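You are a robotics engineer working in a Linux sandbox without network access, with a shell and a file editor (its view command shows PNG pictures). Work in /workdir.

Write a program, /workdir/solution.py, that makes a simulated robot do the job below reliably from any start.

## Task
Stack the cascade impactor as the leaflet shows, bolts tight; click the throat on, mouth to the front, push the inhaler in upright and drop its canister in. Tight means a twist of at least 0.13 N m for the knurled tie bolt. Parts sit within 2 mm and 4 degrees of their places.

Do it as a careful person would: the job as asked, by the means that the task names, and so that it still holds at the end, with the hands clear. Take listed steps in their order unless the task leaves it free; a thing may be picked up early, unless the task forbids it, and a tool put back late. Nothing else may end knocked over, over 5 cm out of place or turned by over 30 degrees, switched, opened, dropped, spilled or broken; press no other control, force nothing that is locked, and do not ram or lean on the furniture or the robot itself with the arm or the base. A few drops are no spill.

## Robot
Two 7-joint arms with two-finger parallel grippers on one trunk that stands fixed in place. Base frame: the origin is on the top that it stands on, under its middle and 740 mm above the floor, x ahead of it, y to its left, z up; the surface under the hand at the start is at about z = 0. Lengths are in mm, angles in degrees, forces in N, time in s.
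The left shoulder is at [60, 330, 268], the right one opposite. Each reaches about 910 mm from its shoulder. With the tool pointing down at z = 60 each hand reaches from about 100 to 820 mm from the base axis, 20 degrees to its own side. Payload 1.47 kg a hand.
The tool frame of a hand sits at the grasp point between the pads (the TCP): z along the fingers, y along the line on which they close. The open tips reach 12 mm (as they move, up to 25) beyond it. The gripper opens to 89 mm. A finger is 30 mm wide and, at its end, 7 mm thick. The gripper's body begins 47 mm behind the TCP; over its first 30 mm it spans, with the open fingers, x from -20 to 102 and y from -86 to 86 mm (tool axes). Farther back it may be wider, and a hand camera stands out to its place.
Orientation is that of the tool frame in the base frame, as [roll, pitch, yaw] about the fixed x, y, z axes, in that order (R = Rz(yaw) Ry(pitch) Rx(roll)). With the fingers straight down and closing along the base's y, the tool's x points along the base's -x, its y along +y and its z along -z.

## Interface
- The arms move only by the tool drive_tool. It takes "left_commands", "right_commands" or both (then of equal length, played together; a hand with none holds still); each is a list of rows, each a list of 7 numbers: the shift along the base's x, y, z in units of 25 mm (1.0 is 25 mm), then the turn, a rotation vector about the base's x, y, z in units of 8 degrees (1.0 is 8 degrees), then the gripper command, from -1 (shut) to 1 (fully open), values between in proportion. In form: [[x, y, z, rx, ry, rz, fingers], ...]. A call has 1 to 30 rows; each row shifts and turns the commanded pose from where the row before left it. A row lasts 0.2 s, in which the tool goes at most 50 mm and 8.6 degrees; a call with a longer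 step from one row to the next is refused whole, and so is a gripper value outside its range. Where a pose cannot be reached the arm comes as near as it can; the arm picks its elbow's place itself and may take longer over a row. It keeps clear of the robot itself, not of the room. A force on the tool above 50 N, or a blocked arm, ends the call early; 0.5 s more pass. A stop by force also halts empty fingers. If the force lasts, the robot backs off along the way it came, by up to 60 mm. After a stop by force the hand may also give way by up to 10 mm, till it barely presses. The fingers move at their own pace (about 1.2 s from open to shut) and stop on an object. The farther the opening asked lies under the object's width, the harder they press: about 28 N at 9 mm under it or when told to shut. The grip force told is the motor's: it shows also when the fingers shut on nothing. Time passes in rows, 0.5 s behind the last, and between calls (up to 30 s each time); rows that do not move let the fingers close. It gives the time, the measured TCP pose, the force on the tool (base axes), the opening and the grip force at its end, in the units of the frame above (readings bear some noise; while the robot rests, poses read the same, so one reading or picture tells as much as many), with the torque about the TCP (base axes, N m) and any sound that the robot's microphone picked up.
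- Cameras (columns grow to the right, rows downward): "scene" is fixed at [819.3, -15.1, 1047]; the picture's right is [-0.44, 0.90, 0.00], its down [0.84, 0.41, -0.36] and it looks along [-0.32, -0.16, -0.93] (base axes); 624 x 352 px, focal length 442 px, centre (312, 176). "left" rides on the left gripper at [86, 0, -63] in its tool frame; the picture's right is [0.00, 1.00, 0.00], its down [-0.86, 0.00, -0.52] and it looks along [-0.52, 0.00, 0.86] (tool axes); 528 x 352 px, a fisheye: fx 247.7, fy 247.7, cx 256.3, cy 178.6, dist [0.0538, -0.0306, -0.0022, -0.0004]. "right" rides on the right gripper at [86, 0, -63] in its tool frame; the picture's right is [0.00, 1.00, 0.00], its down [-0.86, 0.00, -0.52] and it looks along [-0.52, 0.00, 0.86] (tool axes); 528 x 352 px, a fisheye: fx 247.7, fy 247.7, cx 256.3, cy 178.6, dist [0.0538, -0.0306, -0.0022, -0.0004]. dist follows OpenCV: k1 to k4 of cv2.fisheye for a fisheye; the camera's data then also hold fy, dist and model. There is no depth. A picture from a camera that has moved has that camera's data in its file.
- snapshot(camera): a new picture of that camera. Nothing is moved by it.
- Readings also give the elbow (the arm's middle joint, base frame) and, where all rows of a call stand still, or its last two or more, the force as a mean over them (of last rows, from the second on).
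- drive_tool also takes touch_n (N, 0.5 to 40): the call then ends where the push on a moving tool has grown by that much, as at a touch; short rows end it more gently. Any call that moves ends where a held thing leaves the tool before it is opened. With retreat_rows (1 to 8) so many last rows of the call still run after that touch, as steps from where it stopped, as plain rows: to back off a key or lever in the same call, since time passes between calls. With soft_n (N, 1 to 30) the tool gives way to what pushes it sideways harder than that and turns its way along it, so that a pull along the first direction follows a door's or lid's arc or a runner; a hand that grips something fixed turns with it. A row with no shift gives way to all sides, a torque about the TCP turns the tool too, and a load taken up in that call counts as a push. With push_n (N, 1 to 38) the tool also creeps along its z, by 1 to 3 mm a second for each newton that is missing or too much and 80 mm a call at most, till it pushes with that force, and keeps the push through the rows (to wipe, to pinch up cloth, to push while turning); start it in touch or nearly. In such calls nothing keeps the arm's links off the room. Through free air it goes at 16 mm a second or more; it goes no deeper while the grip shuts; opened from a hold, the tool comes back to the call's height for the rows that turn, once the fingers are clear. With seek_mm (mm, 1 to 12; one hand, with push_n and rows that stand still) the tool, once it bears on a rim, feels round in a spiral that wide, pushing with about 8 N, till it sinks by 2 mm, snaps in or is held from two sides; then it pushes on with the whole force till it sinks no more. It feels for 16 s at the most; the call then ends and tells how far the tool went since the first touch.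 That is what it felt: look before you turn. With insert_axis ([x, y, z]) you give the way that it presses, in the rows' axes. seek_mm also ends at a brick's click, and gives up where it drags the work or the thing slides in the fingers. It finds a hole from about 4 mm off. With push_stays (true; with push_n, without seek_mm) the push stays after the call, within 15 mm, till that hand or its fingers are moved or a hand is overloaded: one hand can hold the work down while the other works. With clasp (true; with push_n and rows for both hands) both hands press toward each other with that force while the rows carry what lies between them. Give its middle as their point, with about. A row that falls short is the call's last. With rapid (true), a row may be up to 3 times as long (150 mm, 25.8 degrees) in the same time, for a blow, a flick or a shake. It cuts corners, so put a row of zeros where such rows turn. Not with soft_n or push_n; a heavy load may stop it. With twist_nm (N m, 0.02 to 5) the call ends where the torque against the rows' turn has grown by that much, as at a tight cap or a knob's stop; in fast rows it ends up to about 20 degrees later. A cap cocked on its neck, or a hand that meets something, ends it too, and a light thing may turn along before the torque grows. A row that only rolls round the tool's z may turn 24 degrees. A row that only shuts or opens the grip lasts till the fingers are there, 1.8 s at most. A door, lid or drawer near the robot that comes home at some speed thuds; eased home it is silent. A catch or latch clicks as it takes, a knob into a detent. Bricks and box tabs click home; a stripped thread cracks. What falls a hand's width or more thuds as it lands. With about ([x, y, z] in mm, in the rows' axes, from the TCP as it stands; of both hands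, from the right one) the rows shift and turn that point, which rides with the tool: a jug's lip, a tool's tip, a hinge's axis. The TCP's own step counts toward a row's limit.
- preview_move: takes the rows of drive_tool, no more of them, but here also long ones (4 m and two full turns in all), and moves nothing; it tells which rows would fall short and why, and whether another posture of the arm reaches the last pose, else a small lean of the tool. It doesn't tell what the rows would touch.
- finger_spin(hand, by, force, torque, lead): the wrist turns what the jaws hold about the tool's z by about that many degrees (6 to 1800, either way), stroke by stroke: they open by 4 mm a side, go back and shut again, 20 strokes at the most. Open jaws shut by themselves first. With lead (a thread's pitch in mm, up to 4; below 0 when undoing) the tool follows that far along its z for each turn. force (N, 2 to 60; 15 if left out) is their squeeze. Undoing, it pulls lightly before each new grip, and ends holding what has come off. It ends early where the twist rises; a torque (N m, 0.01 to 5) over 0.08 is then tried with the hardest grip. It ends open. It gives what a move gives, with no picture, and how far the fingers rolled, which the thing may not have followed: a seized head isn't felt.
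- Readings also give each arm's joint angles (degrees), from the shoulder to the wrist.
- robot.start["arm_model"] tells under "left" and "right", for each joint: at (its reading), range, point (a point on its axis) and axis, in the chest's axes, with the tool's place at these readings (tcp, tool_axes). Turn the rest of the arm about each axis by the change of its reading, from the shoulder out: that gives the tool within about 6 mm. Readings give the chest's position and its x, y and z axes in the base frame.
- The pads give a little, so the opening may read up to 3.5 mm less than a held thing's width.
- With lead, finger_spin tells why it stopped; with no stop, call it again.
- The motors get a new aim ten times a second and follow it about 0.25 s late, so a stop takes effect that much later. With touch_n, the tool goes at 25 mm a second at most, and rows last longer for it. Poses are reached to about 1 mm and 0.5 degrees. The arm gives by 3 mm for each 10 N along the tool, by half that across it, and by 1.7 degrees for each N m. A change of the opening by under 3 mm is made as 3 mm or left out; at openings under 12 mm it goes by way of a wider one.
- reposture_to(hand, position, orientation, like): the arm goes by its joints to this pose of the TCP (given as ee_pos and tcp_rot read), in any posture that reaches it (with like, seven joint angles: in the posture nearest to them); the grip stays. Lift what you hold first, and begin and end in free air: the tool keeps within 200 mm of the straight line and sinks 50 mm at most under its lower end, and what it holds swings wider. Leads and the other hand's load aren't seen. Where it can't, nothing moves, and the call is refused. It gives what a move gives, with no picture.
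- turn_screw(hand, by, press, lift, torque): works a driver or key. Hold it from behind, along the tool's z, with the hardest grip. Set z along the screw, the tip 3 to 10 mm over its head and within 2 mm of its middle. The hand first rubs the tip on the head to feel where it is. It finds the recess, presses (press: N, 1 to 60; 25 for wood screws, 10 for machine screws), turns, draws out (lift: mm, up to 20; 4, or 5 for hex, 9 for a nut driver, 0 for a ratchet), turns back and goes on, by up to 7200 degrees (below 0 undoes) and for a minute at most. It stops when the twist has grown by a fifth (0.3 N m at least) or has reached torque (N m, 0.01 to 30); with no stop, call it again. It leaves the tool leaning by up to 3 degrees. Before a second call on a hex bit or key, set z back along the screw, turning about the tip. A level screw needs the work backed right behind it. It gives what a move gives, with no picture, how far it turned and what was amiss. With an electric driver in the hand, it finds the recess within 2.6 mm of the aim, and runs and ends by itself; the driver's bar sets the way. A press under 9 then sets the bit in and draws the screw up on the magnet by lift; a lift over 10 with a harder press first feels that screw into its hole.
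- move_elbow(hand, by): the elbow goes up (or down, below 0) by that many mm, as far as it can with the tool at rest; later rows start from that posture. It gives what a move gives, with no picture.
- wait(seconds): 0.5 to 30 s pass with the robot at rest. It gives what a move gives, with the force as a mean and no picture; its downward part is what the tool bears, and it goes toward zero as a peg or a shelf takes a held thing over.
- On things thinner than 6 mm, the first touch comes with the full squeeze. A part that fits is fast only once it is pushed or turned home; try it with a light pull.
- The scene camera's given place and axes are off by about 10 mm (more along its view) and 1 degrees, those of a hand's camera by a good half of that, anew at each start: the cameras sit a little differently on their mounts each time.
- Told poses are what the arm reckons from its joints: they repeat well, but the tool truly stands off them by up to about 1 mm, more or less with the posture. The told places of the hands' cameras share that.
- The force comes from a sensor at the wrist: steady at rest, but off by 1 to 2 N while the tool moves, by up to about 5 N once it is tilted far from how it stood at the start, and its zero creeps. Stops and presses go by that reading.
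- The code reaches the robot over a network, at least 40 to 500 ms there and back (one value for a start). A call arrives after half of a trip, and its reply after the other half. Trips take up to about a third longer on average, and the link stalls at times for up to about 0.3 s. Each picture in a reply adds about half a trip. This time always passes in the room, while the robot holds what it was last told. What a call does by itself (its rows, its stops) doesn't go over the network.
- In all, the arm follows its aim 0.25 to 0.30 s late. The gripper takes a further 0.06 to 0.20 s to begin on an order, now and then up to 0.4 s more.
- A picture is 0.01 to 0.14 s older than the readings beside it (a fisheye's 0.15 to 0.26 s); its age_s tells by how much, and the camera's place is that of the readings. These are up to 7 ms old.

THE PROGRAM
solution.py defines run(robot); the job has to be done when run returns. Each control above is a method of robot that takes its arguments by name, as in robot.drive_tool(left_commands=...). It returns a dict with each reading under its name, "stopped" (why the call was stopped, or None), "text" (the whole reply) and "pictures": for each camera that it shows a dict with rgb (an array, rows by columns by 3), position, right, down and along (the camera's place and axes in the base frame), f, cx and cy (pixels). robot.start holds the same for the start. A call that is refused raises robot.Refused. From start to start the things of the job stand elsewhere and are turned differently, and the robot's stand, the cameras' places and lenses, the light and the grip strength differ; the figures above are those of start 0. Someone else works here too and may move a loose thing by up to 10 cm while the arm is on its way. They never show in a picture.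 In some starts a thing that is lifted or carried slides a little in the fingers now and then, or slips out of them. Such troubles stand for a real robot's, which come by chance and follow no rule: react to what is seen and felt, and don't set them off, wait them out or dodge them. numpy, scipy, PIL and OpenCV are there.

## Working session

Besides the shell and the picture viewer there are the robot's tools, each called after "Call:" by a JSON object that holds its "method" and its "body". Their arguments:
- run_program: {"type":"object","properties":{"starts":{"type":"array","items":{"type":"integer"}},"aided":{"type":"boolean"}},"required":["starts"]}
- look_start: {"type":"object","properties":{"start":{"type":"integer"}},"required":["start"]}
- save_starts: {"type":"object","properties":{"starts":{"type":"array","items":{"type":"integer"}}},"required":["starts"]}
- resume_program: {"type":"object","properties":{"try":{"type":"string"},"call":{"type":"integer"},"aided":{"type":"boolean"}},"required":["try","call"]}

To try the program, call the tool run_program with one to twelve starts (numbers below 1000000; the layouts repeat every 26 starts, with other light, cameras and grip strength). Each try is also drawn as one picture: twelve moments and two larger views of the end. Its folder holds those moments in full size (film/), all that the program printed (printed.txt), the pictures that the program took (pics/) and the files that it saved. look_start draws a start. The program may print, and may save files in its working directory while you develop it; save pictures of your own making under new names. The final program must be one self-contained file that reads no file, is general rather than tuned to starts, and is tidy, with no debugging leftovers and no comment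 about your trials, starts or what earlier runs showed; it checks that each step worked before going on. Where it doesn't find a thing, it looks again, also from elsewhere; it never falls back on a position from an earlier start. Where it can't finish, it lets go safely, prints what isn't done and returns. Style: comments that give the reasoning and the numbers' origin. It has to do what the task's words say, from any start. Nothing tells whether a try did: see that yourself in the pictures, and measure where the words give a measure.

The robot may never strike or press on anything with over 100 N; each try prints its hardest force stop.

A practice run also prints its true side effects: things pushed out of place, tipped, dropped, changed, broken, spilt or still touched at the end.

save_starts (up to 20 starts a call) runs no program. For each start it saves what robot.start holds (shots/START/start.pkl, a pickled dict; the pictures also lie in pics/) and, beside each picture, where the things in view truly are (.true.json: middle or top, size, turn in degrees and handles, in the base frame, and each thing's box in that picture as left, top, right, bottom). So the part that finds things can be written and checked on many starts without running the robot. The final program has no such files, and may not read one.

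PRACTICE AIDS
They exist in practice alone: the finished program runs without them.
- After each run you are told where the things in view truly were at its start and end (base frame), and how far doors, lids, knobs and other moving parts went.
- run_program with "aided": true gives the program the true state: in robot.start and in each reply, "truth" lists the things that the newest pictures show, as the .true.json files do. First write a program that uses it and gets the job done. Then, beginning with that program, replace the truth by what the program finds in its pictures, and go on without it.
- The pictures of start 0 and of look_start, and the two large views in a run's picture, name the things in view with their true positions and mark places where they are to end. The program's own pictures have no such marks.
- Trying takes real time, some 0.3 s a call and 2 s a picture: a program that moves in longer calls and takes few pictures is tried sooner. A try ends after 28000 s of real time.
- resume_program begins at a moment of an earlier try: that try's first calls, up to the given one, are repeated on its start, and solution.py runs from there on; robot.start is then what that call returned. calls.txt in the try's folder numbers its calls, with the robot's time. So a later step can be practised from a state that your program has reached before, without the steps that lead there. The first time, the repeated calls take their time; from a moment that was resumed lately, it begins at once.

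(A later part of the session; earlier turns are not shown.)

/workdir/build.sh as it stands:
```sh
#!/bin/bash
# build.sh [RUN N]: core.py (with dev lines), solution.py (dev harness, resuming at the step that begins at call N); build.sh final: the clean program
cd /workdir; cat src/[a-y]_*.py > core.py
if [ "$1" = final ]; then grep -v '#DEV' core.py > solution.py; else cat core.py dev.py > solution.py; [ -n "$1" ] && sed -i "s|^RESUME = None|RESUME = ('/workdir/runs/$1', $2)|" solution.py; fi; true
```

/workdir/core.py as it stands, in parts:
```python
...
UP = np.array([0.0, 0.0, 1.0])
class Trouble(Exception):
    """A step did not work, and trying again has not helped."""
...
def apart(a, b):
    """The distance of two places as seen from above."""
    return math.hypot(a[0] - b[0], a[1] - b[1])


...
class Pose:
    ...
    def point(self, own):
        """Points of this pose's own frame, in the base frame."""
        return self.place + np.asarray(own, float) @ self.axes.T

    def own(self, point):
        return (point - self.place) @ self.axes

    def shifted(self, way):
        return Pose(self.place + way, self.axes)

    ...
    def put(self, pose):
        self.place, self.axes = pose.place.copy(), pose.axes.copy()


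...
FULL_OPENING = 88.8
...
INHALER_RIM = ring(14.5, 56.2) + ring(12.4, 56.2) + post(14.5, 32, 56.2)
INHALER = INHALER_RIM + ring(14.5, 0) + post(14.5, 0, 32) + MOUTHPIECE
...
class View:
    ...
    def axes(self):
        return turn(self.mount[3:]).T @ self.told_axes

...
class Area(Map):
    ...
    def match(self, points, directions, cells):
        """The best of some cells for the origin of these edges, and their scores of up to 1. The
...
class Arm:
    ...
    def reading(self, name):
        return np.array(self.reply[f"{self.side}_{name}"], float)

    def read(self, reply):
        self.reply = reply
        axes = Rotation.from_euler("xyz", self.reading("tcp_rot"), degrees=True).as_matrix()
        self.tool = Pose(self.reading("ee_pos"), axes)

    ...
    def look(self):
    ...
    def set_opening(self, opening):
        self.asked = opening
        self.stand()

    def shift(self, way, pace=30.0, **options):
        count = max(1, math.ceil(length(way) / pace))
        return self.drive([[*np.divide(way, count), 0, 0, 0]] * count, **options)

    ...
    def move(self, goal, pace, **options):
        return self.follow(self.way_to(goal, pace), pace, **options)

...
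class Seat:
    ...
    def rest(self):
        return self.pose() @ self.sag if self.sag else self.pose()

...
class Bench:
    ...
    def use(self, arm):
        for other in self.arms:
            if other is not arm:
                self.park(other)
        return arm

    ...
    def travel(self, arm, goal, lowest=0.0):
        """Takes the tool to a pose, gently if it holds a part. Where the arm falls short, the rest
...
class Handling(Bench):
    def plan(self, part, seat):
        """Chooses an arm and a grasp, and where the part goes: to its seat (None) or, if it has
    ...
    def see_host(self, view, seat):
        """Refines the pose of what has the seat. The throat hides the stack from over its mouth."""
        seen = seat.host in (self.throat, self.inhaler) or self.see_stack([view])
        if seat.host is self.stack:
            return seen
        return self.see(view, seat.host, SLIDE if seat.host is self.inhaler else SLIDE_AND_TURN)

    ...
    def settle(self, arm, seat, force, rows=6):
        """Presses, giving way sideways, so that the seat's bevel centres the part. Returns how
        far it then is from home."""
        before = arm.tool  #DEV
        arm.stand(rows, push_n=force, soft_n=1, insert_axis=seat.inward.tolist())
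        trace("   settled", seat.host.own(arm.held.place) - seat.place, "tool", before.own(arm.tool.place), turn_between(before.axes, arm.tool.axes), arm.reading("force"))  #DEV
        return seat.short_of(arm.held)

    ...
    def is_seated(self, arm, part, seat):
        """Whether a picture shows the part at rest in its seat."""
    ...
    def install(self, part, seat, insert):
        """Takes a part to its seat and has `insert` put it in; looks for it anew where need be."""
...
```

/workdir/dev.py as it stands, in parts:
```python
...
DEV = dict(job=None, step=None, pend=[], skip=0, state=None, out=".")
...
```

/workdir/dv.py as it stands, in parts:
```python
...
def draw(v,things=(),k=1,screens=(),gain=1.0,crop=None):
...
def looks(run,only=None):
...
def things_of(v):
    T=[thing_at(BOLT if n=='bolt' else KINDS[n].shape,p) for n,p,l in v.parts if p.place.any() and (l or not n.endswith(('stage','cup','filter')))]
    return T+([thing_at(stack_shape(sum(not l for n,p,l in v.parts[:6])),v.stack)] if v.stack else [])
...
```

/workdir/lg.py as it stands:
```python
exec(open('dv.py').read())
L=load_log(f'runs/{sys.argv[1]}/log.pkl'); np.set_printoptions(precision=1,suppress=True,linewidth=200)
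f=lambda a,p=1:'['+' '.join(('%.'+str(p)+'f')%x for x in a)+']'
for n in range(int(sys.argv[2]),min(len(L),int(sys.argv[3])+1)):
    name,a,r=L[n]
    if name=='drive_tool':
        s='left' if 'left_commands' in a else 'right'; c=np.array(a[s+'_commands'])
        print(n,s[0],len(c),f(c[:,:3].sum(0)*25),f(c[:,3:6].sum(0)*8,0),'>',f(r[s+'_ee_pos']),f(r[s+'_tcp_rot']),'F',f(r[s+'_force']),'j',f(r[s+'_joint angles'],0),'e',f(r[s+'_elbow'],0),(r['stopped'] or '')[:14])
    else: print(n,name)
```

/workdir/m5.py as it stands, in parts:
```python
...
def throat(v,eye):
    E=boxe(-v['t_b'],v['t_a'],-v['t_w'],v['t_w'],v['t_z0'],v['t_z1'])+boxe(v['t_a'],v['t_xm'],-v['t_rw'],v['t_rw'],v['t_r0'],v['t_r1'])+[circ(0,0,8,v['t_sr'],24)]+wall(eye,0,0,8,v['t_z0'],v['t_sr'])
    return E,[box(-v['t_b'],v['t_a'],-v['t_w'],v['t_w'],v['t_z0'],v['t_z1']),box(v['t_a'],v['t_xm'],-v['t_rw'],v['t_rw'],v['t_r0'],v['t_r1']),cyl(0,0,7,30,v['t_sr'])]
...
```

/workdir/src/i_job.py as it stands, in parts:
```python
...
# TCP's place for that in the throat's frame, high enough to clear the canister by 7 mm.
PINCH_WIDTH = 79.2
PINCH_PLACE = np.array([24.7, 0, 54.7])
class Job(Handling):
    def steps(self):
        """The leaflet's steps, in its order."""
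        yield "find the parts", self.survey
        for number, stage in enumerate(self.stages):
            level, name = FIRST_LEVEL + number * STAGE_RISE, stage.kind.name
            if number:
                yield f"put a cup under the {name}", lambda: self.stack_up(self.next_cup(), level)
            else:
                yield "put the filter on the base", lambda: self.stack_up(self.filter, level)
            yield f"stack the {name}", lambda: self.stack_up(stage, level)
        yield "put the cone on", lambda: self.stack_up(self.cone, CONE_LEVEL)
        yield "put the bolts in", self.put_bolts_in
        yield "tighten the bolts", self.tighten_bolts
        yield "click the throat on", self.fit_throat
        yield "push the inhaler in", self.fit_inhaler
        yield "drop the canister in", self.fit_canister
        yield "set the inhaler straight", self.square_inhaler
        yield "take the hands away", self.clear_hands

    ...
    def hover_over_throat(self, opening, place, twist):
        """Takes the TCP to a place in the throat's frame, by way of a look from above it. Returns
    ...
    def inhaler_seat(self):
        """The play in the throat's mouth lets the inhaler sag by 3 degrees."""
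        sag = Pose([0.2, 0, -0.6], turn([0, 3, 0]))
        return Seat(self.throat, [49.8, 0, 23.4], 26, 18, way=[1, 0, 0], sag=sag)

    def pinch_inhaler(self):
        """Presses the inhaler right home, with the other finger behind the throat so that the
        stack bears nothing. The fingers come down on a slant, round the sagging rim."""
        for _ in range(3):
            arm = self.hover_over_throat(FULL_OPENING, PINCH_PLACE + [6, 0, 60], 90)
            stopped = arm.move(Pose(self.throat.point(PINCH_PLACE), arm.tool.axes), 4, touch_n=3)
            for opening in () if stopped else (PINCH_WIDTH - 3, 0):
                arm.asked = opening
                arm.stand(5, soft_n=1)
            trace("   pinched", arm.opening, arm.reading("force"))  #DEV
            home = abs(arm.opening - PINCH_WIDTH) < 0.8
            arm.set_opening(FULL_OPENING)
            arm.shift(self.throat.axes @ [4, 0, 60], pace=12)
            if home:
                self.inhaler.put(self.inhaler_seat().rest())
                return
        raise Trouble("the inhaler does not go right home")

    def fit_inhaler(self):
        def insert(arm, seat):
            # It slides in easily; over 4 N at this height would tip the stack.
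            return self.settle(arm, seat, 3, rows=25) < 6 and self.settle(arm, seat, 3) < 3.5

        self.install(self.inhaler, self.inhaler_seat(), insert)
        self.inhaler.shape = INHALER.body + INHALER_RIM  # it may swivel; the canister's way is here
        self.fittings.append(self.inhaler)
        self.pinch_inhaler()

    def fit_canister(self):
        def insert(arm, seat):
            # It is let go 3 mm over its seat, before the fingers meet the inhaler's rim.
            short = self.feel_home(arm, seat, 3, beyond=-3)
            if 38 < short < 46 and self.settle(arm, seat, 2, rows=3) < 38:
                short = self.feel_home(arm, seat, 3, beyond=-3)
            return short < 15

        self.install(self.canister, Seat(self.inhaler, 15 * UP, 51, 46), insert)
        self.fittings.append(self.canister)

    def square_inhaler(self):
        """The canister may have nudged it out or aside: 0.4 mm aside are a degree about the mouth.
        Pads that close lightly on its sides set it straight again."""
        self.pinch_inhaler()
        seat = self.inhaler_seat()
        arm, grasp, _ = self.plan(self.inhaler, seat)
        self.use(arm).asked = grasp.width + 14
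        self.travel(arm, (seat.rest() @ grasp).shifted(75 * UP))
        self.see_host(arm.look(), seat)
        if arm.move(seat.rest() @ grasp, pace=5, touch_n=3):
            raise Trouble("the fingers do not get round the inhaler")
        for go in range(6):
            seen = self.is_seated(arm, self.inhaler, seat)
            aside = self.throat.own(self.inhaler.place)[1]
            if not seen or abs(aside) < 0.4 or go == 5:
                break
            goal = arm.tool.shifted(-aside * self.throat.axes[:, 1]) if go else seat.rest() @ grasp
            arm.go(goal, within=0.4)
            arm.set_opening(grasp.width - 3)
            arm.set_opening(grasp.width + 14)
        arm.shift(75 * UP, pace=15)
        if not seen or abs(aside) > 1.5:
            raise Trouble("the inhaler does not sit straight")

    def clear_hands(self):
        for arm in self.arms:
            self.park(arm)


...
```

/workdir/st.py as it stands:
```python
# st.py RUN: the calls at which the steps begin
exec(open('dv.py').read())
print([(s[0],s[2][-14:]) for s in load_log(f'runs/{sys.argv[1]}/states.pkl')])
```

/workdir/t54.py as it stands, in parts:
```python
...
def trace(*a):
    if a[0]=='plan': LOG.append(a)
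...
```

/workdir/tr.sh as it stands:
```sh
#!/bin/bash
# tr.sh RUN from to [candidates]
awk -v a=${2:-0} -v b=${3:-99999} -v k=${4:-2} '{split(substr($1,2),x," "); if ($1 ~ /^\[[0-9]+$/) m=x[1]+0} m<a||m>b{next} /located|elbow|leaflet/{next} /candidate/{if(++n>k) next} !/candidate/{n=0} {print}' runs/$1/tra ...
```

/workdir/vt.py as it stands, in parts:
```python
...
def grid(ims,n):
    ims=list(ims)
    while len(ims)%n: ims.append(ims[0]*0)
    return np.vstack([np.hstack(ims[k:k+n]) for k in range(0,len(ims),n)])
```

```bash
cd /workdir; python3 -c "
import cv2,numpy as np
ims=[cv2.resize(cv2.imread('runs/%s/film.png'%r)[620:980,0:640],None,fx=1.5,fy=1.5,interpolation=cv2.INTER_CUBIC) for r in ('038_start102','038_start103','039_start105','039_start141')]
cv2.imwrite('v/a.png',np.vstack([np.hstack(ims[:2]),np.hstack(ims[2:])]))"; ./tr.sh 039_start105 851 910 | cut -c1-150 | grep -v "  stack"
```

```text
[851 1649]    see cone [-0.   -0.14  0.  ] 0.28 0.81
[851 1649]    see throat [-0.29  0.08  0.  ] -0.21 0.80
[851 1649]    seated [-0.29  0.08 -0.  ]
[851 1649] STEP push the inhaler in
[851 1649] plan inhaler left toll 1 take 14 goal 0 total 26 lean -6 -6 roll -157 -130 28.30 [585.79 -76.41 170.7 ] tilt 0 0
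[853 1657]    see inhaler [-0.32 -0.49  0.  ] 0.24 0.97
[855 1659]    see inhaler [ 0.03 -0.03  0.  ] -0.01 0.93
[858 1666]    gripped 28.40 27.20 [-0.41  0.08 -0.  ]
[859 1666]    see inhaler [-0.23  0.61  0.  ] 0.00 0.88
[863 1674]    see inhaler [ 1.03  0.07 -0.  ] 0.00 0.84
[863 1674]    see throat [ 0.15 -0.12  0.  ] -0.50 0.85
[866 1683]    settled [1.47 0.18 0.31] tool [16.43  0.53 -2.17] [ 0.04 -0.2   0.1 ] [3.  0.2 0.4]
[869 1686]    see throat [ 1.34 -0.35  0.  ] 0.51 0.77
[869 1686]    see inhaler [-0.06 -0.65 -0.  ] 0.00 0.84
[869 1686]    seated [ 0.14 -0.65 -0.6 ]
[869 1686] STEP drop the canister in
[869 1686] plan canister left toll 3 take 12 goal 1 total 15 lean 12 10 roll -57 -10 22.70 [588.37 -76.97 185.08] tilt 0 3
[871 1694]    see canister [-0.16  0.06  0.  ] 0.00 0.90
[873 1696]    see canister [-0.34  0.14  0.  ] 0.00 0.88
[876 1701]    gripped 22.90 27.60 [-0.52 -0.49 -0.33]
[877 1701]    see canister [-0.29 -0.07  0.  ] 0.00 0.87
[881 1712]    see canister [ 0.01 -0.14  0.  ] 0.00 0.88
[881 1712]    see inhaler [-0.94  0.98 -0.05] 0.00 0.80
[885 1723]    felt [0.02 0.9  2.55] [-0.2  0.3  0.7]
[888 1726]    see inhaler [0.58 2.93 0.03] 0.00 0.63
[888 1726]    see canister [ 0.72 -0.85  0.05] 0.00 0.88
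[888 1726]    seated [ 0.92 -0.64  0.05]
[888 1726] STEP set the inhaler straight
[888 1726] plan inhaler left toll 7 take 17 goal 2 total 30 lean -15 -18 roll -130 -130 28.30 [587.33 -76.54 170.7 ] tilt 3 0
[891 1734]    see throat [-0.34  0.05  0.  ] -0.08 0.75
[893 1738]    see throat [-0.65  0.37  0.  ] -0.04 0.81
[893 1738]    see inhaler [3.58 1.54 0.19] 0.00 0.87
[893 1738]    seated [ 3.78  1.54 -0.6 ]
[899 1746]    see throat [-0.19  0.    0.  ] 0.13 0.71
[899 1746]    see inhaler [3.94 0.63 0.21] 0.00 0.92
[899 1746]    seated [ 4.14  0.63 -0.6 ]
[905 1753]    see throat [-0.03  0.08  0.  ] -0.29 0.73
[905 1753]    see inhaler [3.63 0.24 0.19] 0.00 0.90
[905 1753]    seated [ 3.84  0.24 -0.6 ]
[906 1756] STEP take the hands away
```

View /workdir/v/a.png

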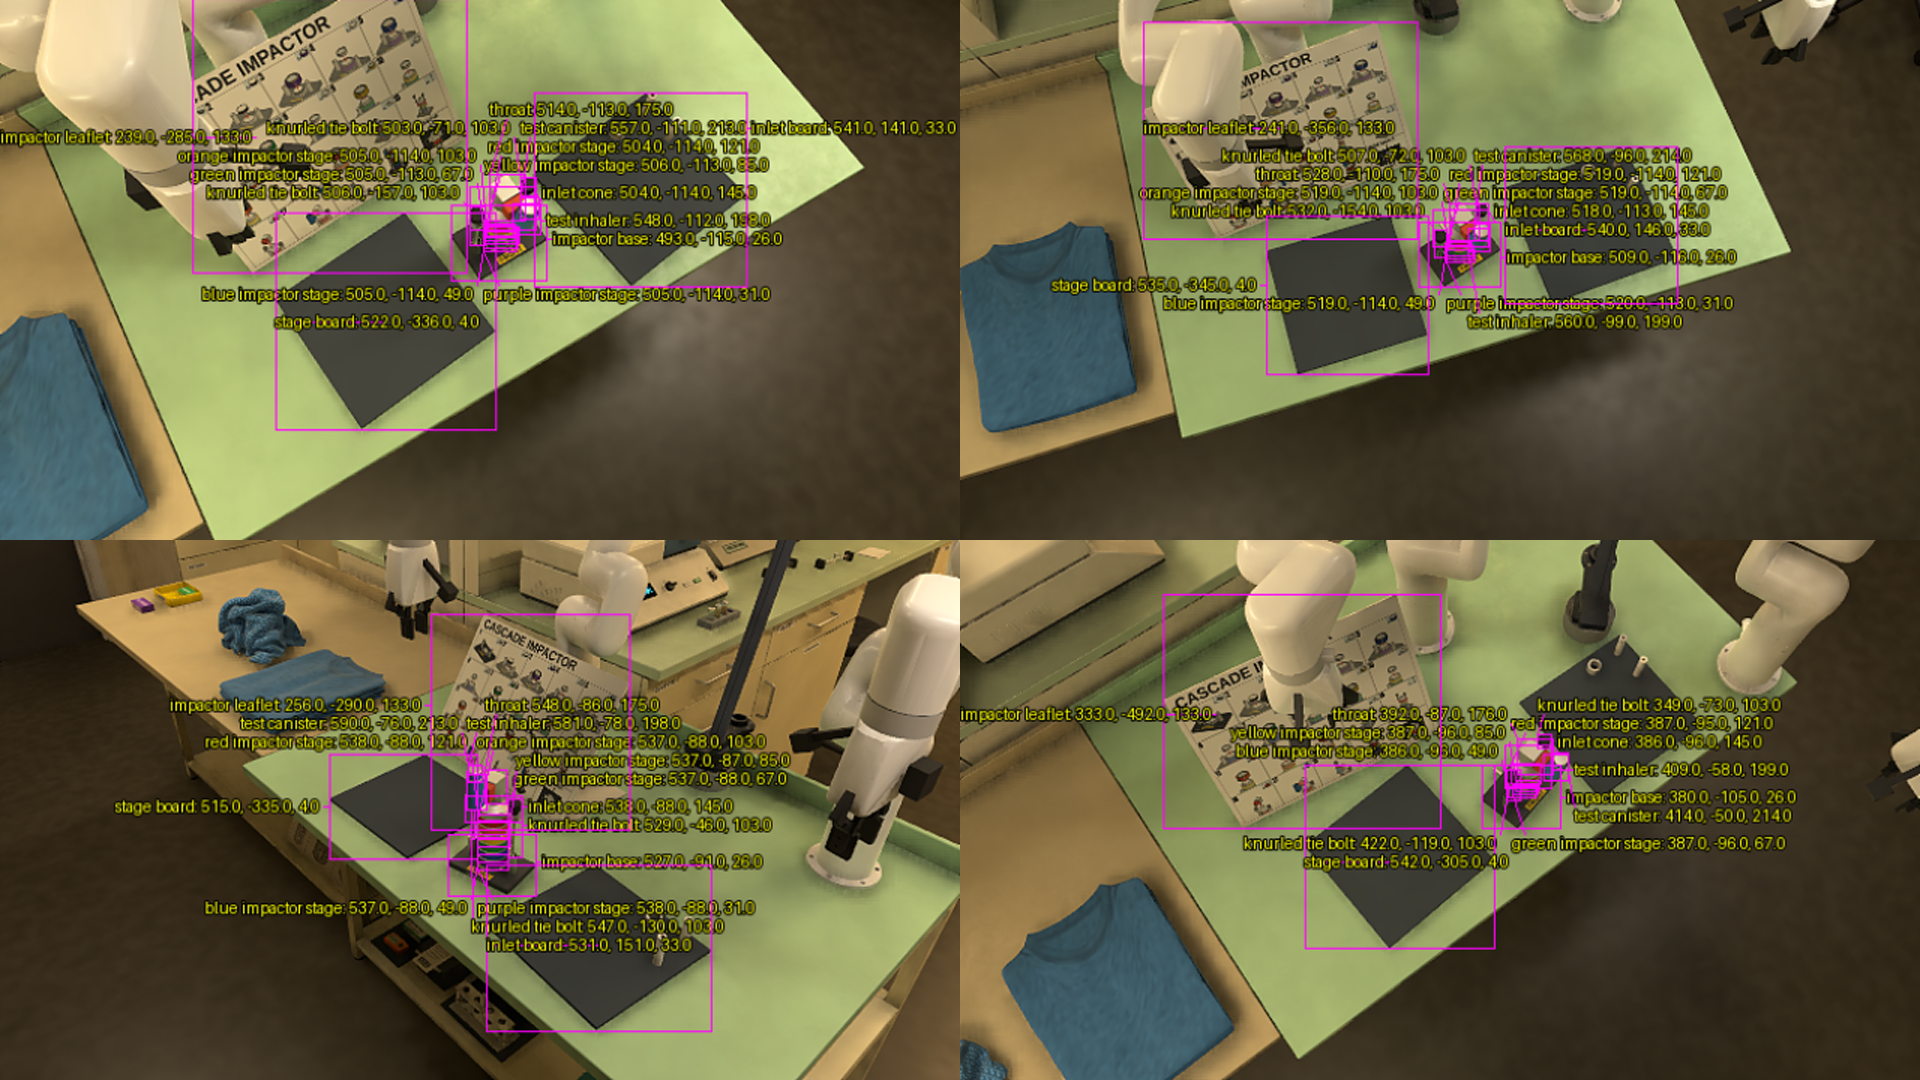

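```bash
cd /workdir; python3 lg.py 044_start136 669 677 | cut -c1-150; python3 lg.py 044_start136 698 718 | cut -c1-150; python3 lg.py 043_start136 666 680 | cut -c1-150;  python3 st.py 044_start136 | tail -1 | cut -c1-300
```

```text
669 snapshot
670 r 1 [-0.8 -0.3 -15.1] [0 0 1] > [388.4 -69.3 262.1] [179.8 0.4 -41.6] F [-0.1 0.5 0.5] j [4 -12 31 122 7 69 74] e [38 -304 564] 
671 r 1 [0.4 1.0 -0.1] [-0 -0 0] > [388.8 -68.2 261.3] [-179.9 0.0 -41.1] F [-0.1 0.5 0.6] j [4 -13 32 123 7 68 74] e [38 -304 564] 
672 r 15 [-4.0 -4.6 -59.3] [0 -0 0] > [384.6 -72.6 201.7] [-179.9 0.0 -41.2] F [-0.2 0.6 0.5] j [5 -10 32 131 7 58 74] e [48 -303 564] 
673 r 5 [0.0 0.0 0.0] [0 0 0] > [385.0 -72.7 201.7] [-179.9 0.0 -41.7] F [0.4 0.6 0.9] j [5 -10 32 131 7 58 75] e [48 -303 564] 
674 r 5 [0.0 0.0 0.0] [0 0 0] > [385.5 -73.1 202.2] [-179.9 0.0 -42.5] F [0.1 0.4 0.8] j [4 -10 32 131 7 58 76] e [48 -303 564] 
675 r 1 [0.0 0.0 0.0] [0 0 0] > [385.5 -73.1 202.2] [-179.9 0.0 -42.5] F [0.0 0.5 0.6] j [4 -10 32 131 7 58 76] e [48 -303 564] 
676 r 6 [2.6 3.0 60.0] [0 0 0] > [386.9 -69.1 260.9] [-179.9 0.0 -42.5] F [0.0 0.5 0.4] j [5 -13 31 123 7 68 75] e [35 -305 564] 
677 r 13 [43.0 -360.9 69.1] [-0 0 -54] > [429.6 -430.9 331.0] [180.0 0.3 -96.1] F [0.1 0.6 0.5] j [-20 -19 4 119 1 80 80] e [20 -312 562] 
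698 snapshot
699 r 1 [-1.1 -0.6 -14.3] [0 0 -0] > [388.1 -68.0 262.7] [-180.0 0.1 -41.4] F [0.0 0.6 0.9] j [5 -12 31 122 7 68 74] e [38 -305 564] 
700 r 1 [0.7 -0.5 -0.7] [-0 -0 -0] > [388.6 -68.7 261.8] [-180.0 0.1 -41.4] F [0.0 0.6 0.8] j [5 -13 31 123 7 68 74] e [38 -305 564] 
701 r 16 [-3.8 -4.3 -59.8] [-0 -0 -0] > [385.0 -73.1 202.7] [179.9 0.0 -41.4] F [0.1 0.7 0.8] j [5 -10 32 131 6 58 75] e [49 -303 564] 
702 r 5 [0.0 0.0 0.0] [0 0 0] > [385.6 -73.3 203.2] [-179.9 0.0 -41.8] F [0.2 0.8 1.3] j [5 -10 32 131 6 58 75] e [48 -303 564] 
703 r 5 [0.0 0.0 0.0] [0 0 0] > [385.9 -73.7 203.6] [-179.8 0.0 -42.5] F [0.0 0.4 1.0] j [5 -11 32 131 7 58 75] e [48 -303 564] 
704 r 1 [0.0 0.0 0.0] [0 0 0] > [385.8 -73.7 203.5] [-179.8 0.0 -42.5] F [0.0 0.5 0.9] j [5 -11 32 131 7 58 75] e [48 -303 564] 
705 r 6 [2.6 3.0 60.0] [0 0 0] > [387.7 -70.6 263.1] [-179.6 -0.1 -42.5] F [-0.2 0.7 0.3] j [5 -13 30 123 7 68 75] e [34 -306 564] 
706 r 13 [42.2 -359.4 66.9] [-0 0 -53] > [429.6 -428.3 330.5] [-179.9 0.2 -95.9] F [-0.2 0.7 0.5] j [-19 -19 3 119 1 80 80] e [19 -312 562] 
707 l 19 [-25.5 -481.2 -43.2] [-2 -1 -123] > [405.1 -52.4 286.5] [-179.6 -3.0 -131.6] F [0.8 -0.2 1.1] j [39 7 8 100 2 73 -85] e [122 271 553] 
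708 l 1 [-0.4 1.9 -8.5] [0 0 0] > [405.1 -49.7 278.0] [179.7 -3.0 -131.6] F [1.1 -0.8 1.2] j [38 7 8 100 2 73 -85] e [123 270 553] 
709 snapshot
710 l 15 [0.2 -0.0 -74.5] [-0 -0 -0] > [404.8 -50.0 202.2] [179.9 -3.3 -131.6] F [0.7 -0.3 0.7] j [38 10 9 110 2 60 -86] e [133 262 549] 
711 snapshot
712 l 1 [0.1 0.1 0.2] [0 -0 -0] > [405.2 -50.0 203.6] [-179.7 -2.9 -131.7] F [0.8 -0.3 1.0] j [38 9 9 110 2 60 -86] e [132 263 549] 
713 l 1 [-0.6 0.2 -0.6] [0 0 -0] > [404.1 -50.3 202.5] [180.0 -2.6 -132.2] F [1.0 -0.3 0.8] j [38 9 9 110 1 61 -86] e [133 262 549] 
714 l 1 [0.5 0.5 0.5] [-0 0 0] > [405.2 -49.1 202.7] [180.0 -3.3 -131.7] F [1.1 -0.3 0.9] j [38 9 9 110 2 60 -86] e [133 263 549] 
715 l 1 [0.0 0.0 0.0] [0 0 0] > [405.7 -49.0 203.1] [-179.8 -3.2 -131.4] F [3.6 -0.9 0.8] j [38 9 9 110 2 60 -86] e [132 263 549] 
716 l 1 [0.0 0.0 0.0] [0 0 0] > [404.6 -49.3 203.3] [179.9 -3.6 -131.4] F [1.0 -0.4 0.9] j [38 9 9 110 2 61 -86] e [133 263 549] 
717 snapshot
718 l 5 [0.0 0.0 75.0] [0 0 0] > [405.1 -49.0 278.0] [179.8 -3.2 -131.4] F [0.8 -0.6 0.8] j [37 7 9 101 2 72 -85] e [123 271 553] 
666 l 1 [-0.2 -0.5 -18.7] [-0 -0 0] > [385.9 -71.6 245.0] [-180.0 0.1 -41.2] F [0.8 -0.3 1.4] j [72 9 -23 104 4 68 7] e [108 246 550] 
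667 l 1 [-1.1 -0.0 0.5] [-0 -0 0] > [384.5 -71.9 246.3] [-180.0 0.0 -41.2] F [0.8 -0.4 1.2] j [72 9 -23 104 4 68 7] e [108 247 550] 
668 l 1 [0.3 0.3 -0.8] [-0 0 0] > [384.5 -71.6 245.0] [180.0 0.1 -40.7] F [0.9 -0.1 1.2] j [72 9 -23 104 4 68 8] e [108 247 550] 
669 l 13 [0.3 -0.0 -51.5] [-0 -0 -0] > [384.8 -71.2 193.3] [179.7 -0.3 -41.2] F [0.7 -0.6 1.5] j [75 12 -26 110 6 59 5] e [109 235 546] 
670 l 6 [0.0 0.0 0.0] [0 0 0] > [384.5 -70.8 193.6] [-179.9 -0.4 -41.3] F [0.9 -0.3 1.5] j [76 11 -26 110 6 59 6] e [108 235 546] 
671 snapshot
672 l 6 [0.0 0.0 0.0] [0 0 0] > [384.5 -70.9 194.0] [-179.8 -0.4 -41.4] F [1.0 -0.3 1.5] j [76 11 -26 110 6 59 6] e [108 235 546] 
673 snapshot
674 l 6 [0.0 0.0 0.0] [0 0 0] > [384.5 -70.9 194.0] [-179.8 -0.4 -41.4] F [0.9 -0.3 1.7] j [76 11 -26 110 6 59 6] e [108 235 546] 
675 snapshot
676 l 6 [0.0 0.0 0.0] [0 0 0] > [384.5 -70.9 194.0] [-179.8 -0.4 -41.4] F [0.3 -1.1 1.6] j [76 11 -26 110 6 59 6] e [108 235 546] 
677 snapshot
678 l 1 [0.0 0.0 0.0] [0 0 0] > [384.5 -70.9 193.9] [-179.8 -0.4 -41.4] F [0.8 -0.3 1.2] j [76 11 -26 110 6 59 6] e [108 235 546] 
679 snapshot
680 l 5 [0.0 0.0 70.0] [0 0 0] > [383.9 -70.7 263.7] [-179.8 -0.5 -41.4] F [0.6 -0.6 1.2] j [75 8 -25 102 3 70 7] e [104 251 552] 
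[(615, ' the throat on'), (639, 'the inhaler in'), (676, 'he canister in'), (695, 'haler straight'), (718, 'the hands away')]
```

```bash
cd /workdir; python3 - <<'E'
def sub(f,a,b):
    s=open(f).read(); assert s.count(a)==1,(f,a,s.count(a)); open(f,'w').write(s.replace(a,b))
f='src/i_job.py'
s=open(f).read()
a=s.index('    def pinch_inhaler(self):'); b=s.index('    def fit_canister(self):')
s=s[:a]+'''    def fit_inhaler(self):
        def insert(arm, seat):
            # It slides in easily, but it takes time: over 4 N at this height would tip the stack.
            short, before = seat.near, math.inf
            while 1 < short < before - 1:
                short, before = self.settle(arm, seat, 3, rows=20), short
            return short < 4

        seat = self.inhaler_seat()
        self.install(self.inhaler, seat, insert)
        self.inhaler.shape = INHALER.body + INHALER_RIM  # it may swivel; the canister's way is here
        self.fittings.append(self.inhaler)
        if apart(self.inhaler.place, seat.rest().place) > 1:
            self.square_inhaler()

'''+s[b:]
a=s.index('    def square_inhaler(self):'); b=s.index('    def clear_hands(self):')
s=s[:a]+'''    def pinch_inhaler(self):
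        """Presses the inhaler right home, with the other finger behind the throat so that the
        stack bears nothing. The fingers come down on a slant, round the sagging rim."""
        for _ in range(3):
            arm = self.hover_over_throat(FULL_OPENING, PINCH_PLACE + [6, 0, 60], 90)
            if not arm.move(Pose(self.throat.point(PINCH_PLACE), arm.tool.axes), 4, touch_n=3):
                arm.go(Pose(self.throat.point(PINCH_PLACE), arm.tool.axes), within=0.6)
                arm.set_opening(PINCH_WIDTH - 4.5)  # about 12 N
            trace("   pinched", arm.opening, float(arm.reading("grip_force")), arm.reading("force"))  #DEV
            home = abs(arm.opening - PINCH_WIDTH) < 0.7
            arm.set_opening(FULL_OPENING)
            arm.shift(self.throat.axes @ [4, 0, 60], pace=12)
            if home:
                return
        raise Trouble("the inhaler does not go right home")

    def straighten_inhaler(self):
        """Closes the pads lightly on its sides till it is under 0.5 mm aside, which is 1.3 degrees
        about the mouth. Returns whether it had to be touched."""
        seat = self.inhaler_seat()
        self.inhaler.put(seat.rest())
        arm, grasp, _ = self.plan(self.inhaler, seat)
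        self.use(arm).asked = grasp.width + 14
        self.travel(arm, (seat.rest() @ grasp).shifted(75 * UP))
        self.see_host(arm.look(), seat)
        if arm.move(seat.rest() @ grasp, pace=5, touch_n=3):
            raise Trouble("the fingers do not get round the inhaler")
        for go in range(6):
            seen = self.is_seated(arm, self.inhaler, seat)
            aside = self.throat.own(self.inhaler.place)[1]
            if not seen or abs(aside) < 0.5 or go == 5:
                break
            goal = arm.tool.shifted(-aside * self.throat.axes[:, 1]) if go else seat.rest() @ grasp
            arm.go(goal, within=0.4)
            arm.set_opening(grasp.width - 3)
            arm.set_opening(grasp.width + 14)
        arm.shift(75 * UP, pace=15)
        self.inhaler.put(seat.rest())  # so close a view doesn't tell how far in it is
        if not seen or abs(aside) > 1.5:
            raise Trouble("the inhaler does not sit straight")
        return go > 0

    def square_inhaler(self):
        """It sits loosely, so that any touch may nudge it out or aside."""
        for _ in range(3):
            self.pinch_inhaler()
            if not self.straighten_inhaler():
                return

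'''+s[b:]
open(f,'w').write(s)
sub(f,'PINCH_WIDTH = 79.2','PINCH_WIDTH = 79.5')
sub(f,'"set the inhaler straight"','"set the inhaler home and straight"')
E
./build.sh 044_start136 639; awk 'length>100' src/*.py | grep -v DEV
```

```text
(no output)
```

Call:
{"method": "resume_program", "body": {"try": "044_start136", "call": 639, "aided": true}}

```text
start 136: the program ran to its end; ended at 1310 s after 102 calls; force stops 0; side effects: none; picture: runs/045_start136/film.png
truly, at the start (base frame, mm): impactor base middle [361.0, -99.0, 26.0], turned 138.0 degrees; black filter cassette middle [242.0, 154.0, 14.0], turned 135.0 degrees; purple impactor stage middle [550.0, -414.0, 19.0], turned 132.0 degrees; collection cup middle [290.0, 106.0, 14.0], turned 135.0 degrees; blue impactor stage middle [615.0, -356.0, 19.0], turned 132.0 degrees; collection cup middle [338.0, 58.0, 14.0], turned 135.0 degrees; green impactor stage middle [492.0, -350.0, 19.0], turned 132.0 degrees; collection cup middle [564.0, -171.0, 14.0], turned 132.0 degrees; yellow impactor stage middle [499.0, -228.0, 19.0], turned 132.0 degrees; collection cup middle [621.0, -234.0, 14.0], turned 132.0 degrees; orange impactor stage middle [435.0, -287.0, 19.0], turned 132.0 degrees; collection cup middle [678.0, -297.0, 14.0], turned 132.0 degrees; red impactor stage middle [557.0, -292.0, 19.0], turned 132.0 degrees; inlet cone middle [190.0, -39.0, 26.0], turned 135.0 degrees; test inhaler middle [274.0, 13.0, 36.0], turned 135.0 degrees; test canister middle [209.0, 84.0, 36.0], turned 135.0 degrees
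truly, at the end (base frame, mm): impactor base middle [361.0, -98.0, 26.0], turned 137.0 degrees; purple impactor stage middle [369.0, -90.0, 31.0], turned 135.0 degrees; blue impactor stage middle [368.0, -90.0, 49.0], turned 120.0 degrees; green impactor stage middle [368.0, -90.0, 67.0], turned 165.0 degrees; yellow impactor stage middle [368.0, -90.0, 85.0], turned 150.0 degrees; orange impactor stage middle [369.0, -90.0, 103.0], turned 166.0 degrees; red impactor stage middle [369.0, -91.0, 121.0], turned 167.0 degrees; inlet cone middle [369.0, -90.0, 145.0], turned 138.0 degrees; test inhaler middle [398.0, -58.0, 199.0], turned 139.0 degrees; test canister middle [404.0, -51.0, 214.0], turned 120.0 degrees; knurled tie bolt middle [337.0, -61.0, 103.0], turned 130.0 degrees; knurled tie bolt middle [400.0, -119.0, 103.0], turned -158.0 degrees; throat middle [376.0, -83.0, 175.0], turned 138.0 degrees; impactor leaflet middle [328.0, -493.0, 133.0], turned 141.0 degrees; stage board middle [555.0, -294.0, 4.0], turned 132.0 degrees
The impactor is assembled.
calls 741 real 299 cpu 4
```

```bash
cd /workdir; ./tr.sh 045_start136 639 800 | cut -c1-150 | grep -E "STEP|seated|settled|pinch|felt|stop"; cat > /tmp/h.py <<'E'
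import pickle,sys,numpy as np
def load(p):
    out=[]
    with open(p,'rb') as f:
        while True:
            try: out.append(pickle.load(f))
            except Exception: return out
L=load('runs/%s/log.pkl'%sys.argv[1]); last=None
for i,(n,a,rep) in enumerate(L):
    if rep.get('truth') and n=='snapshot':
        s=' '.join('%s %s y%s t%s'%(t['name'][-8:],t['centre'],t['yaw'],t['tilt']) for t in rep['truth'] if t['name'] in('throat','test inhaler'))
        if s!=last: print(i,s)
        last=s
E
python3 /tmp/h.py 045_start136
```

```text
[639 1127] STEP push the inhaler in
[657 1161]    settled [12.7   0.65  0.05] tool [ 5.95  0.17 -1.53] [ 0.01 -0.14  0.09] [3.1 1.7 1.6]
[658 1166]    settled [12.18  0.3   0.54] tool [ 0.52 -0.25 -0.56] [-0.06 -0.21 -0.32] [3.3 1.  1.6]
[664 1175]    settled [ 7.99 -0.18  0.56] tool [ 9.83 -0.68 -1.6 ] [0.14 0.01 0.11] [1.7 0.5 3.5]
[665 1180]    settled [-0.54 -0.48  0.75] tool [ 8.58 -0.29 -1.09] [ 0.15 -0.13 -0.  ] [2.8 1.8 1.4]
[668 1183]    seated [ 0.63 -0.38 -0.6 ]
[668 1183] STEP drop the canister in
[684 1212]    felt [-2.12  0.44  2.27] [ 0.9 -0.2  1. ]
[687 1215]    seated [-0.52 -0.66 -0.03]
[687 1215] STEP set the inhaler home and straight
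[695 1234]    pinched 79.60 11.10 [-1.6  3.1  2.7]
[703 1250]    seated [ 1.31  0.96 -0.6 ]
[709 1256]    seated [ 1.93  0.68 -0.6 ]
[714 1262]    seated [ 2.05  0.92 -0.6 ]
[720 1268]    seated [ 1.88  0.4  -0.6 ]
[731 1288]    pinched 79.60 10.80 [-0.2  1.6  3.8]
[739 1304]    seated [ 1.57  0.36 -0.6 ]
[740 1306] STEP take the hands away
643  inhaler [274.0, 13.0, 36.0] y135.0 t0 throat [376.0, -83.0, 175.0] y138.0 t0
653  inhaler [415.0, -39.0, 198.0] y138.0 t0 throat [376.0, -83.0, 175.0] y138.0 t0
660  inhaler [414.0, -40.0, 199.0] y138.0 t0 throat [376.0, -83.0, 175.0] y138.0 t0
668  inhaler [398.0, -58.0, 199.0] y139.0 t3 throat [376.0, -83.0, 175.0] y138.0 t0
687  inhaler [398.0, -57.0, 199.0] y142.0 t3 throat [376.0, -83.0, 175.0] y138.0 t0
701  inhaler [398.0, -58.0, 199.0] y140.0 t3 throat [376.0, -83.0, 175.0] y138.0 t0
720  inhaler [398.0, -58.0, 199.0] y139.0 t3 throat [376.0, -83.0, 175.0] y138.0 t0
```

```bash
cd /workdir; for r in runs/038_start10[23] runs/039_*; do echo -n "$r: "; awk '/STEP/{s=$4 $5 $6} /seated/&&(s~/cup|filter/){gsub(/.*seated/,""); printf "%s", $0}' $r/trace.txt | tr -s ' ' ; echo; done; ./build.sh
```

```text
runs/038_start102:  [-0.04 0.63 -0. ] [ 0.46 1.93 -0. ] [-0.5 1.16 -0. ] [ 0.59 1.06 -0. ] [ 0.8 1.36 -0. ] [ 0.85 0.8 -0. ]
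runs/038_start103:  [-0.33 0.16 -0. ] [ 0.57 0.84 -0. ] [ 0.12 -0.79 -0. ] [-0.66 -0.76 -0. ] [ 0.32 -2.44 -0. ] [ 0.19 -1.96 -0. ]
runs/039_start105:  [ 0.59 -0.27 -0. ] [-0.17 0.23 -0. ] [ 0.63 1.14 -0. ] [ 0.26 0.86 -0. ] [ 0.45 -0.41 -0. ] [ 0.31 0.51 -0. ]
runs/039_start111:  [-0.4 -0.39 -0. ] [ 0.31 0.3 -0. ] [ 0.63 0.36 -0. ] [-0.29 -0.73 -0. ] [-0.58 -0.22 -0. ] [-0.95 -0.83 -0. ]
runs/039_start136:  [-0.09 -0.47 -0. ] [ 0.63 -0.57 -0. ] [-0.75 0.77 -0. ] [ 0.16 0.38 -0. ] [-0.56 -0.42 -0. ] [ 0.36 -0.01 -0. ]
runs/039_start141:  [ 1.05 0. -0. ] [ 0.14 0.45 -0. ] [ 0.79 0.48 -0. ] [ 0.17 1.25 -0. ] [ 0.86 -0.35 -0. ] [ 0.44 0.26 -0. ]
```

```bash
cd /workdir; awk '/STEP put a cup under the orange/{f=1} /STEP put the cone/{f=0} f' runs/038_start103/trace.txt | grep -vE "candidate|elbow" | cut -c1-150 | head -70
```

```text
[195 379] STEP put a cup under the orange stage
[195 379] plan cup left toll 0 take 9 goal 0 total 9 lean 0 0 roll -5 2 36 [ 520.07 -111.47   92.  ] tilt 0 0
[198 390]    see cup [-0.01 -0.78  0.  ] 0.00 0.95
[200 392]    see cup [-0.3  -0.29  0.  ] 0.00 0.92
[204 398]    gripped 35.30 27.90 [ 0.17 -0.06  0.3 ]
[205 398]    see cup [-0.04 -0.22  0.  ] 0.00 0.91
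[207 404]    see cup [-0.11  0.09 -0.  ] 0.00 0.74
[207 404]    stack [ 519.89 -112.8 ] 18.03 0.88
[213 413]    stop stopped in row 4 (left hand): touch None 35.30
[213 413]    felt [ 0.72 -0.81 -0.  ] [-0.2  0.3  0.6]
[216 416]    stack [ 519.64 -112.84] 17.99 0.88
[216 416]    see cup [ 1.5  -1.95  0.  ] 0.00 0.84
[216 416]    seated [ 0.32 -2.44 -0.  ]
[216 416] STEP stack the orange stage
[216 416] plan orange stage right toll 1 take 10 goal 0 total 10 lean -6 -6 roll 5 -7 53.50 [ 519.64 -112.84   92.  ] tilt 0 0
[219 427]    see orange stage [1.48 1.   0.  ] 0.00 0.93
[221 429]    see orange stage [0.19 0.45 0.  ] 0.00 0.89
[226 437]    gripped 53.30 27.20 [ 0.01  0.54 -0.51]
[227 437]    see orange stage [0.65 0.37 0.  ] 0.00 0.94
[229 443]    see orange stage [ 0.03  0.02 -0.  ] 0.00 0.91
[229 443]    stack [ 519.74 -112.29] 18.32 0.89
[235 452]    stop stopped in row 3 (right hand): touch None 53.30
[235 452]    felt [0.55 0.46 0.39] [-1.  -0.6  1. ]
[238 455]    stack [ 519.42 -112.6 ] 18.16 0.82
[238 455]    see orange stage [ 0.6 -0.2  0. ] 0.00 0.96
[238 455]    seated [ 0.53 -0.35 -0.  ]
[238 455] STEP put a cup under the red stage
[238 455] plan cup left toll 0 take 9 goal 0 total 9 lean 0 0 roll 5 2 36 [ 519.42 -112.6   110.  ] tilt 0 0
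[242 466]    see cup [-0.01 -0.94  0.  ] 0.00 0.92
[244 468]    see cup [ 0.14 -0.14  0.  ] 0.00 0.93
[248 475]    gripped 35.50 28.00 [ 0.21 -0.2   0.  ]
[249 475]    see cup [-0.54 -0.31  0.  ] 0.00 0.96
[251 481]    see cup [-0.01 -0.06 -0.  ] 0.00 0.86
[251 481]    stack [ 519.85 -112.52] 18.00 0.89
[257 490]    stop stopped in row 3 (left hand): touch None 35.50
[257 490]    felt [-0.06 -0.45 -0.44] [0.1 0.2 0.8]
[260 494]    stack [ 519.67 -112.48] 17.96 0.87
[260 494]    see cup [ 1.52 -1.25  0.  ] 0.00 0.86
[260 494]    seated [ 0.19 -1.96 -0.  ]
[260 494] STEP stack the red stage
[260 494] plan red stage right toll 0 take 9 goal 0 total 9 lean 0 0 roll 2 -7 53.50 [ 519.67 -112.48  110.  ] tilt 0 0
[263 504]    see red stage [1.6  1.46 0.  ] 0.00 0.89
[265 506]    see red stage [-0.03  0.39  0.  ] 0.00 0.92
[270 515]    gripped 54.00 27.10 [ 0.69  0.22 -0.86]
[271 515]    see red stage [ 0.85 -0.11  0.  ] 0.00 0.88
[273 521]    see red stage [ 0.02  0.01 -0.  ] 0.00 0.87
[273 521]    stack [ 520.73 -111.86] 17.75 0.77
[278 529]    stop stopped in row 4 (right hand): touch None 54.00
[278 529]    felt [-0.09 -0.59  0.17] [-1.4 -0.4  1.3]
[281 532]    stack [ 520.43 -112.07] 17.64 0.81
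[281 532]    see red stage [-0.11 -1.59  0.  ] 0.00 0.95
[281 532]    seated [-0.11 -1.59 -0.  ]
```

```bash
cd /workdir; python3 - <<'E'
exec(open('dv.py').read())
ims=[]
for run,ns in (('038_start103',[216,229,260]),('038_start102',None)):
    if ns is None:
        import re
        t=open('runs/%s/trace.txt'%run).read().split('\n'); ns=[int(re.match(r'\[(\d+)',l).group(1)) for l in t if 'seated [ 0.46 1.93' in ' '.join(l.split()) or 'seated [ 0.8 1.36' in ' '.join(l.split()).replace('[0.8','[ 0.8')]
    for n,v in looks(run,ns).items():
        T=things_of(v); st=[t for t in T if t.shape.blocks.size and abs(t.shape.blocks[0][3]-65)<1][0]
        top=max(st.top,30)
        im=draw(v,(),6,screens=T,crop=(st.point([0,0,top]),640,560),gain=1.0)
        cv2.putText(im,str(n),(5,20),0,.7,(255,255,255),2); ims.append(im)
cv2.imwrite('v/a.png',vt.grid(ims,3))
E
```

```text
(no output)
```

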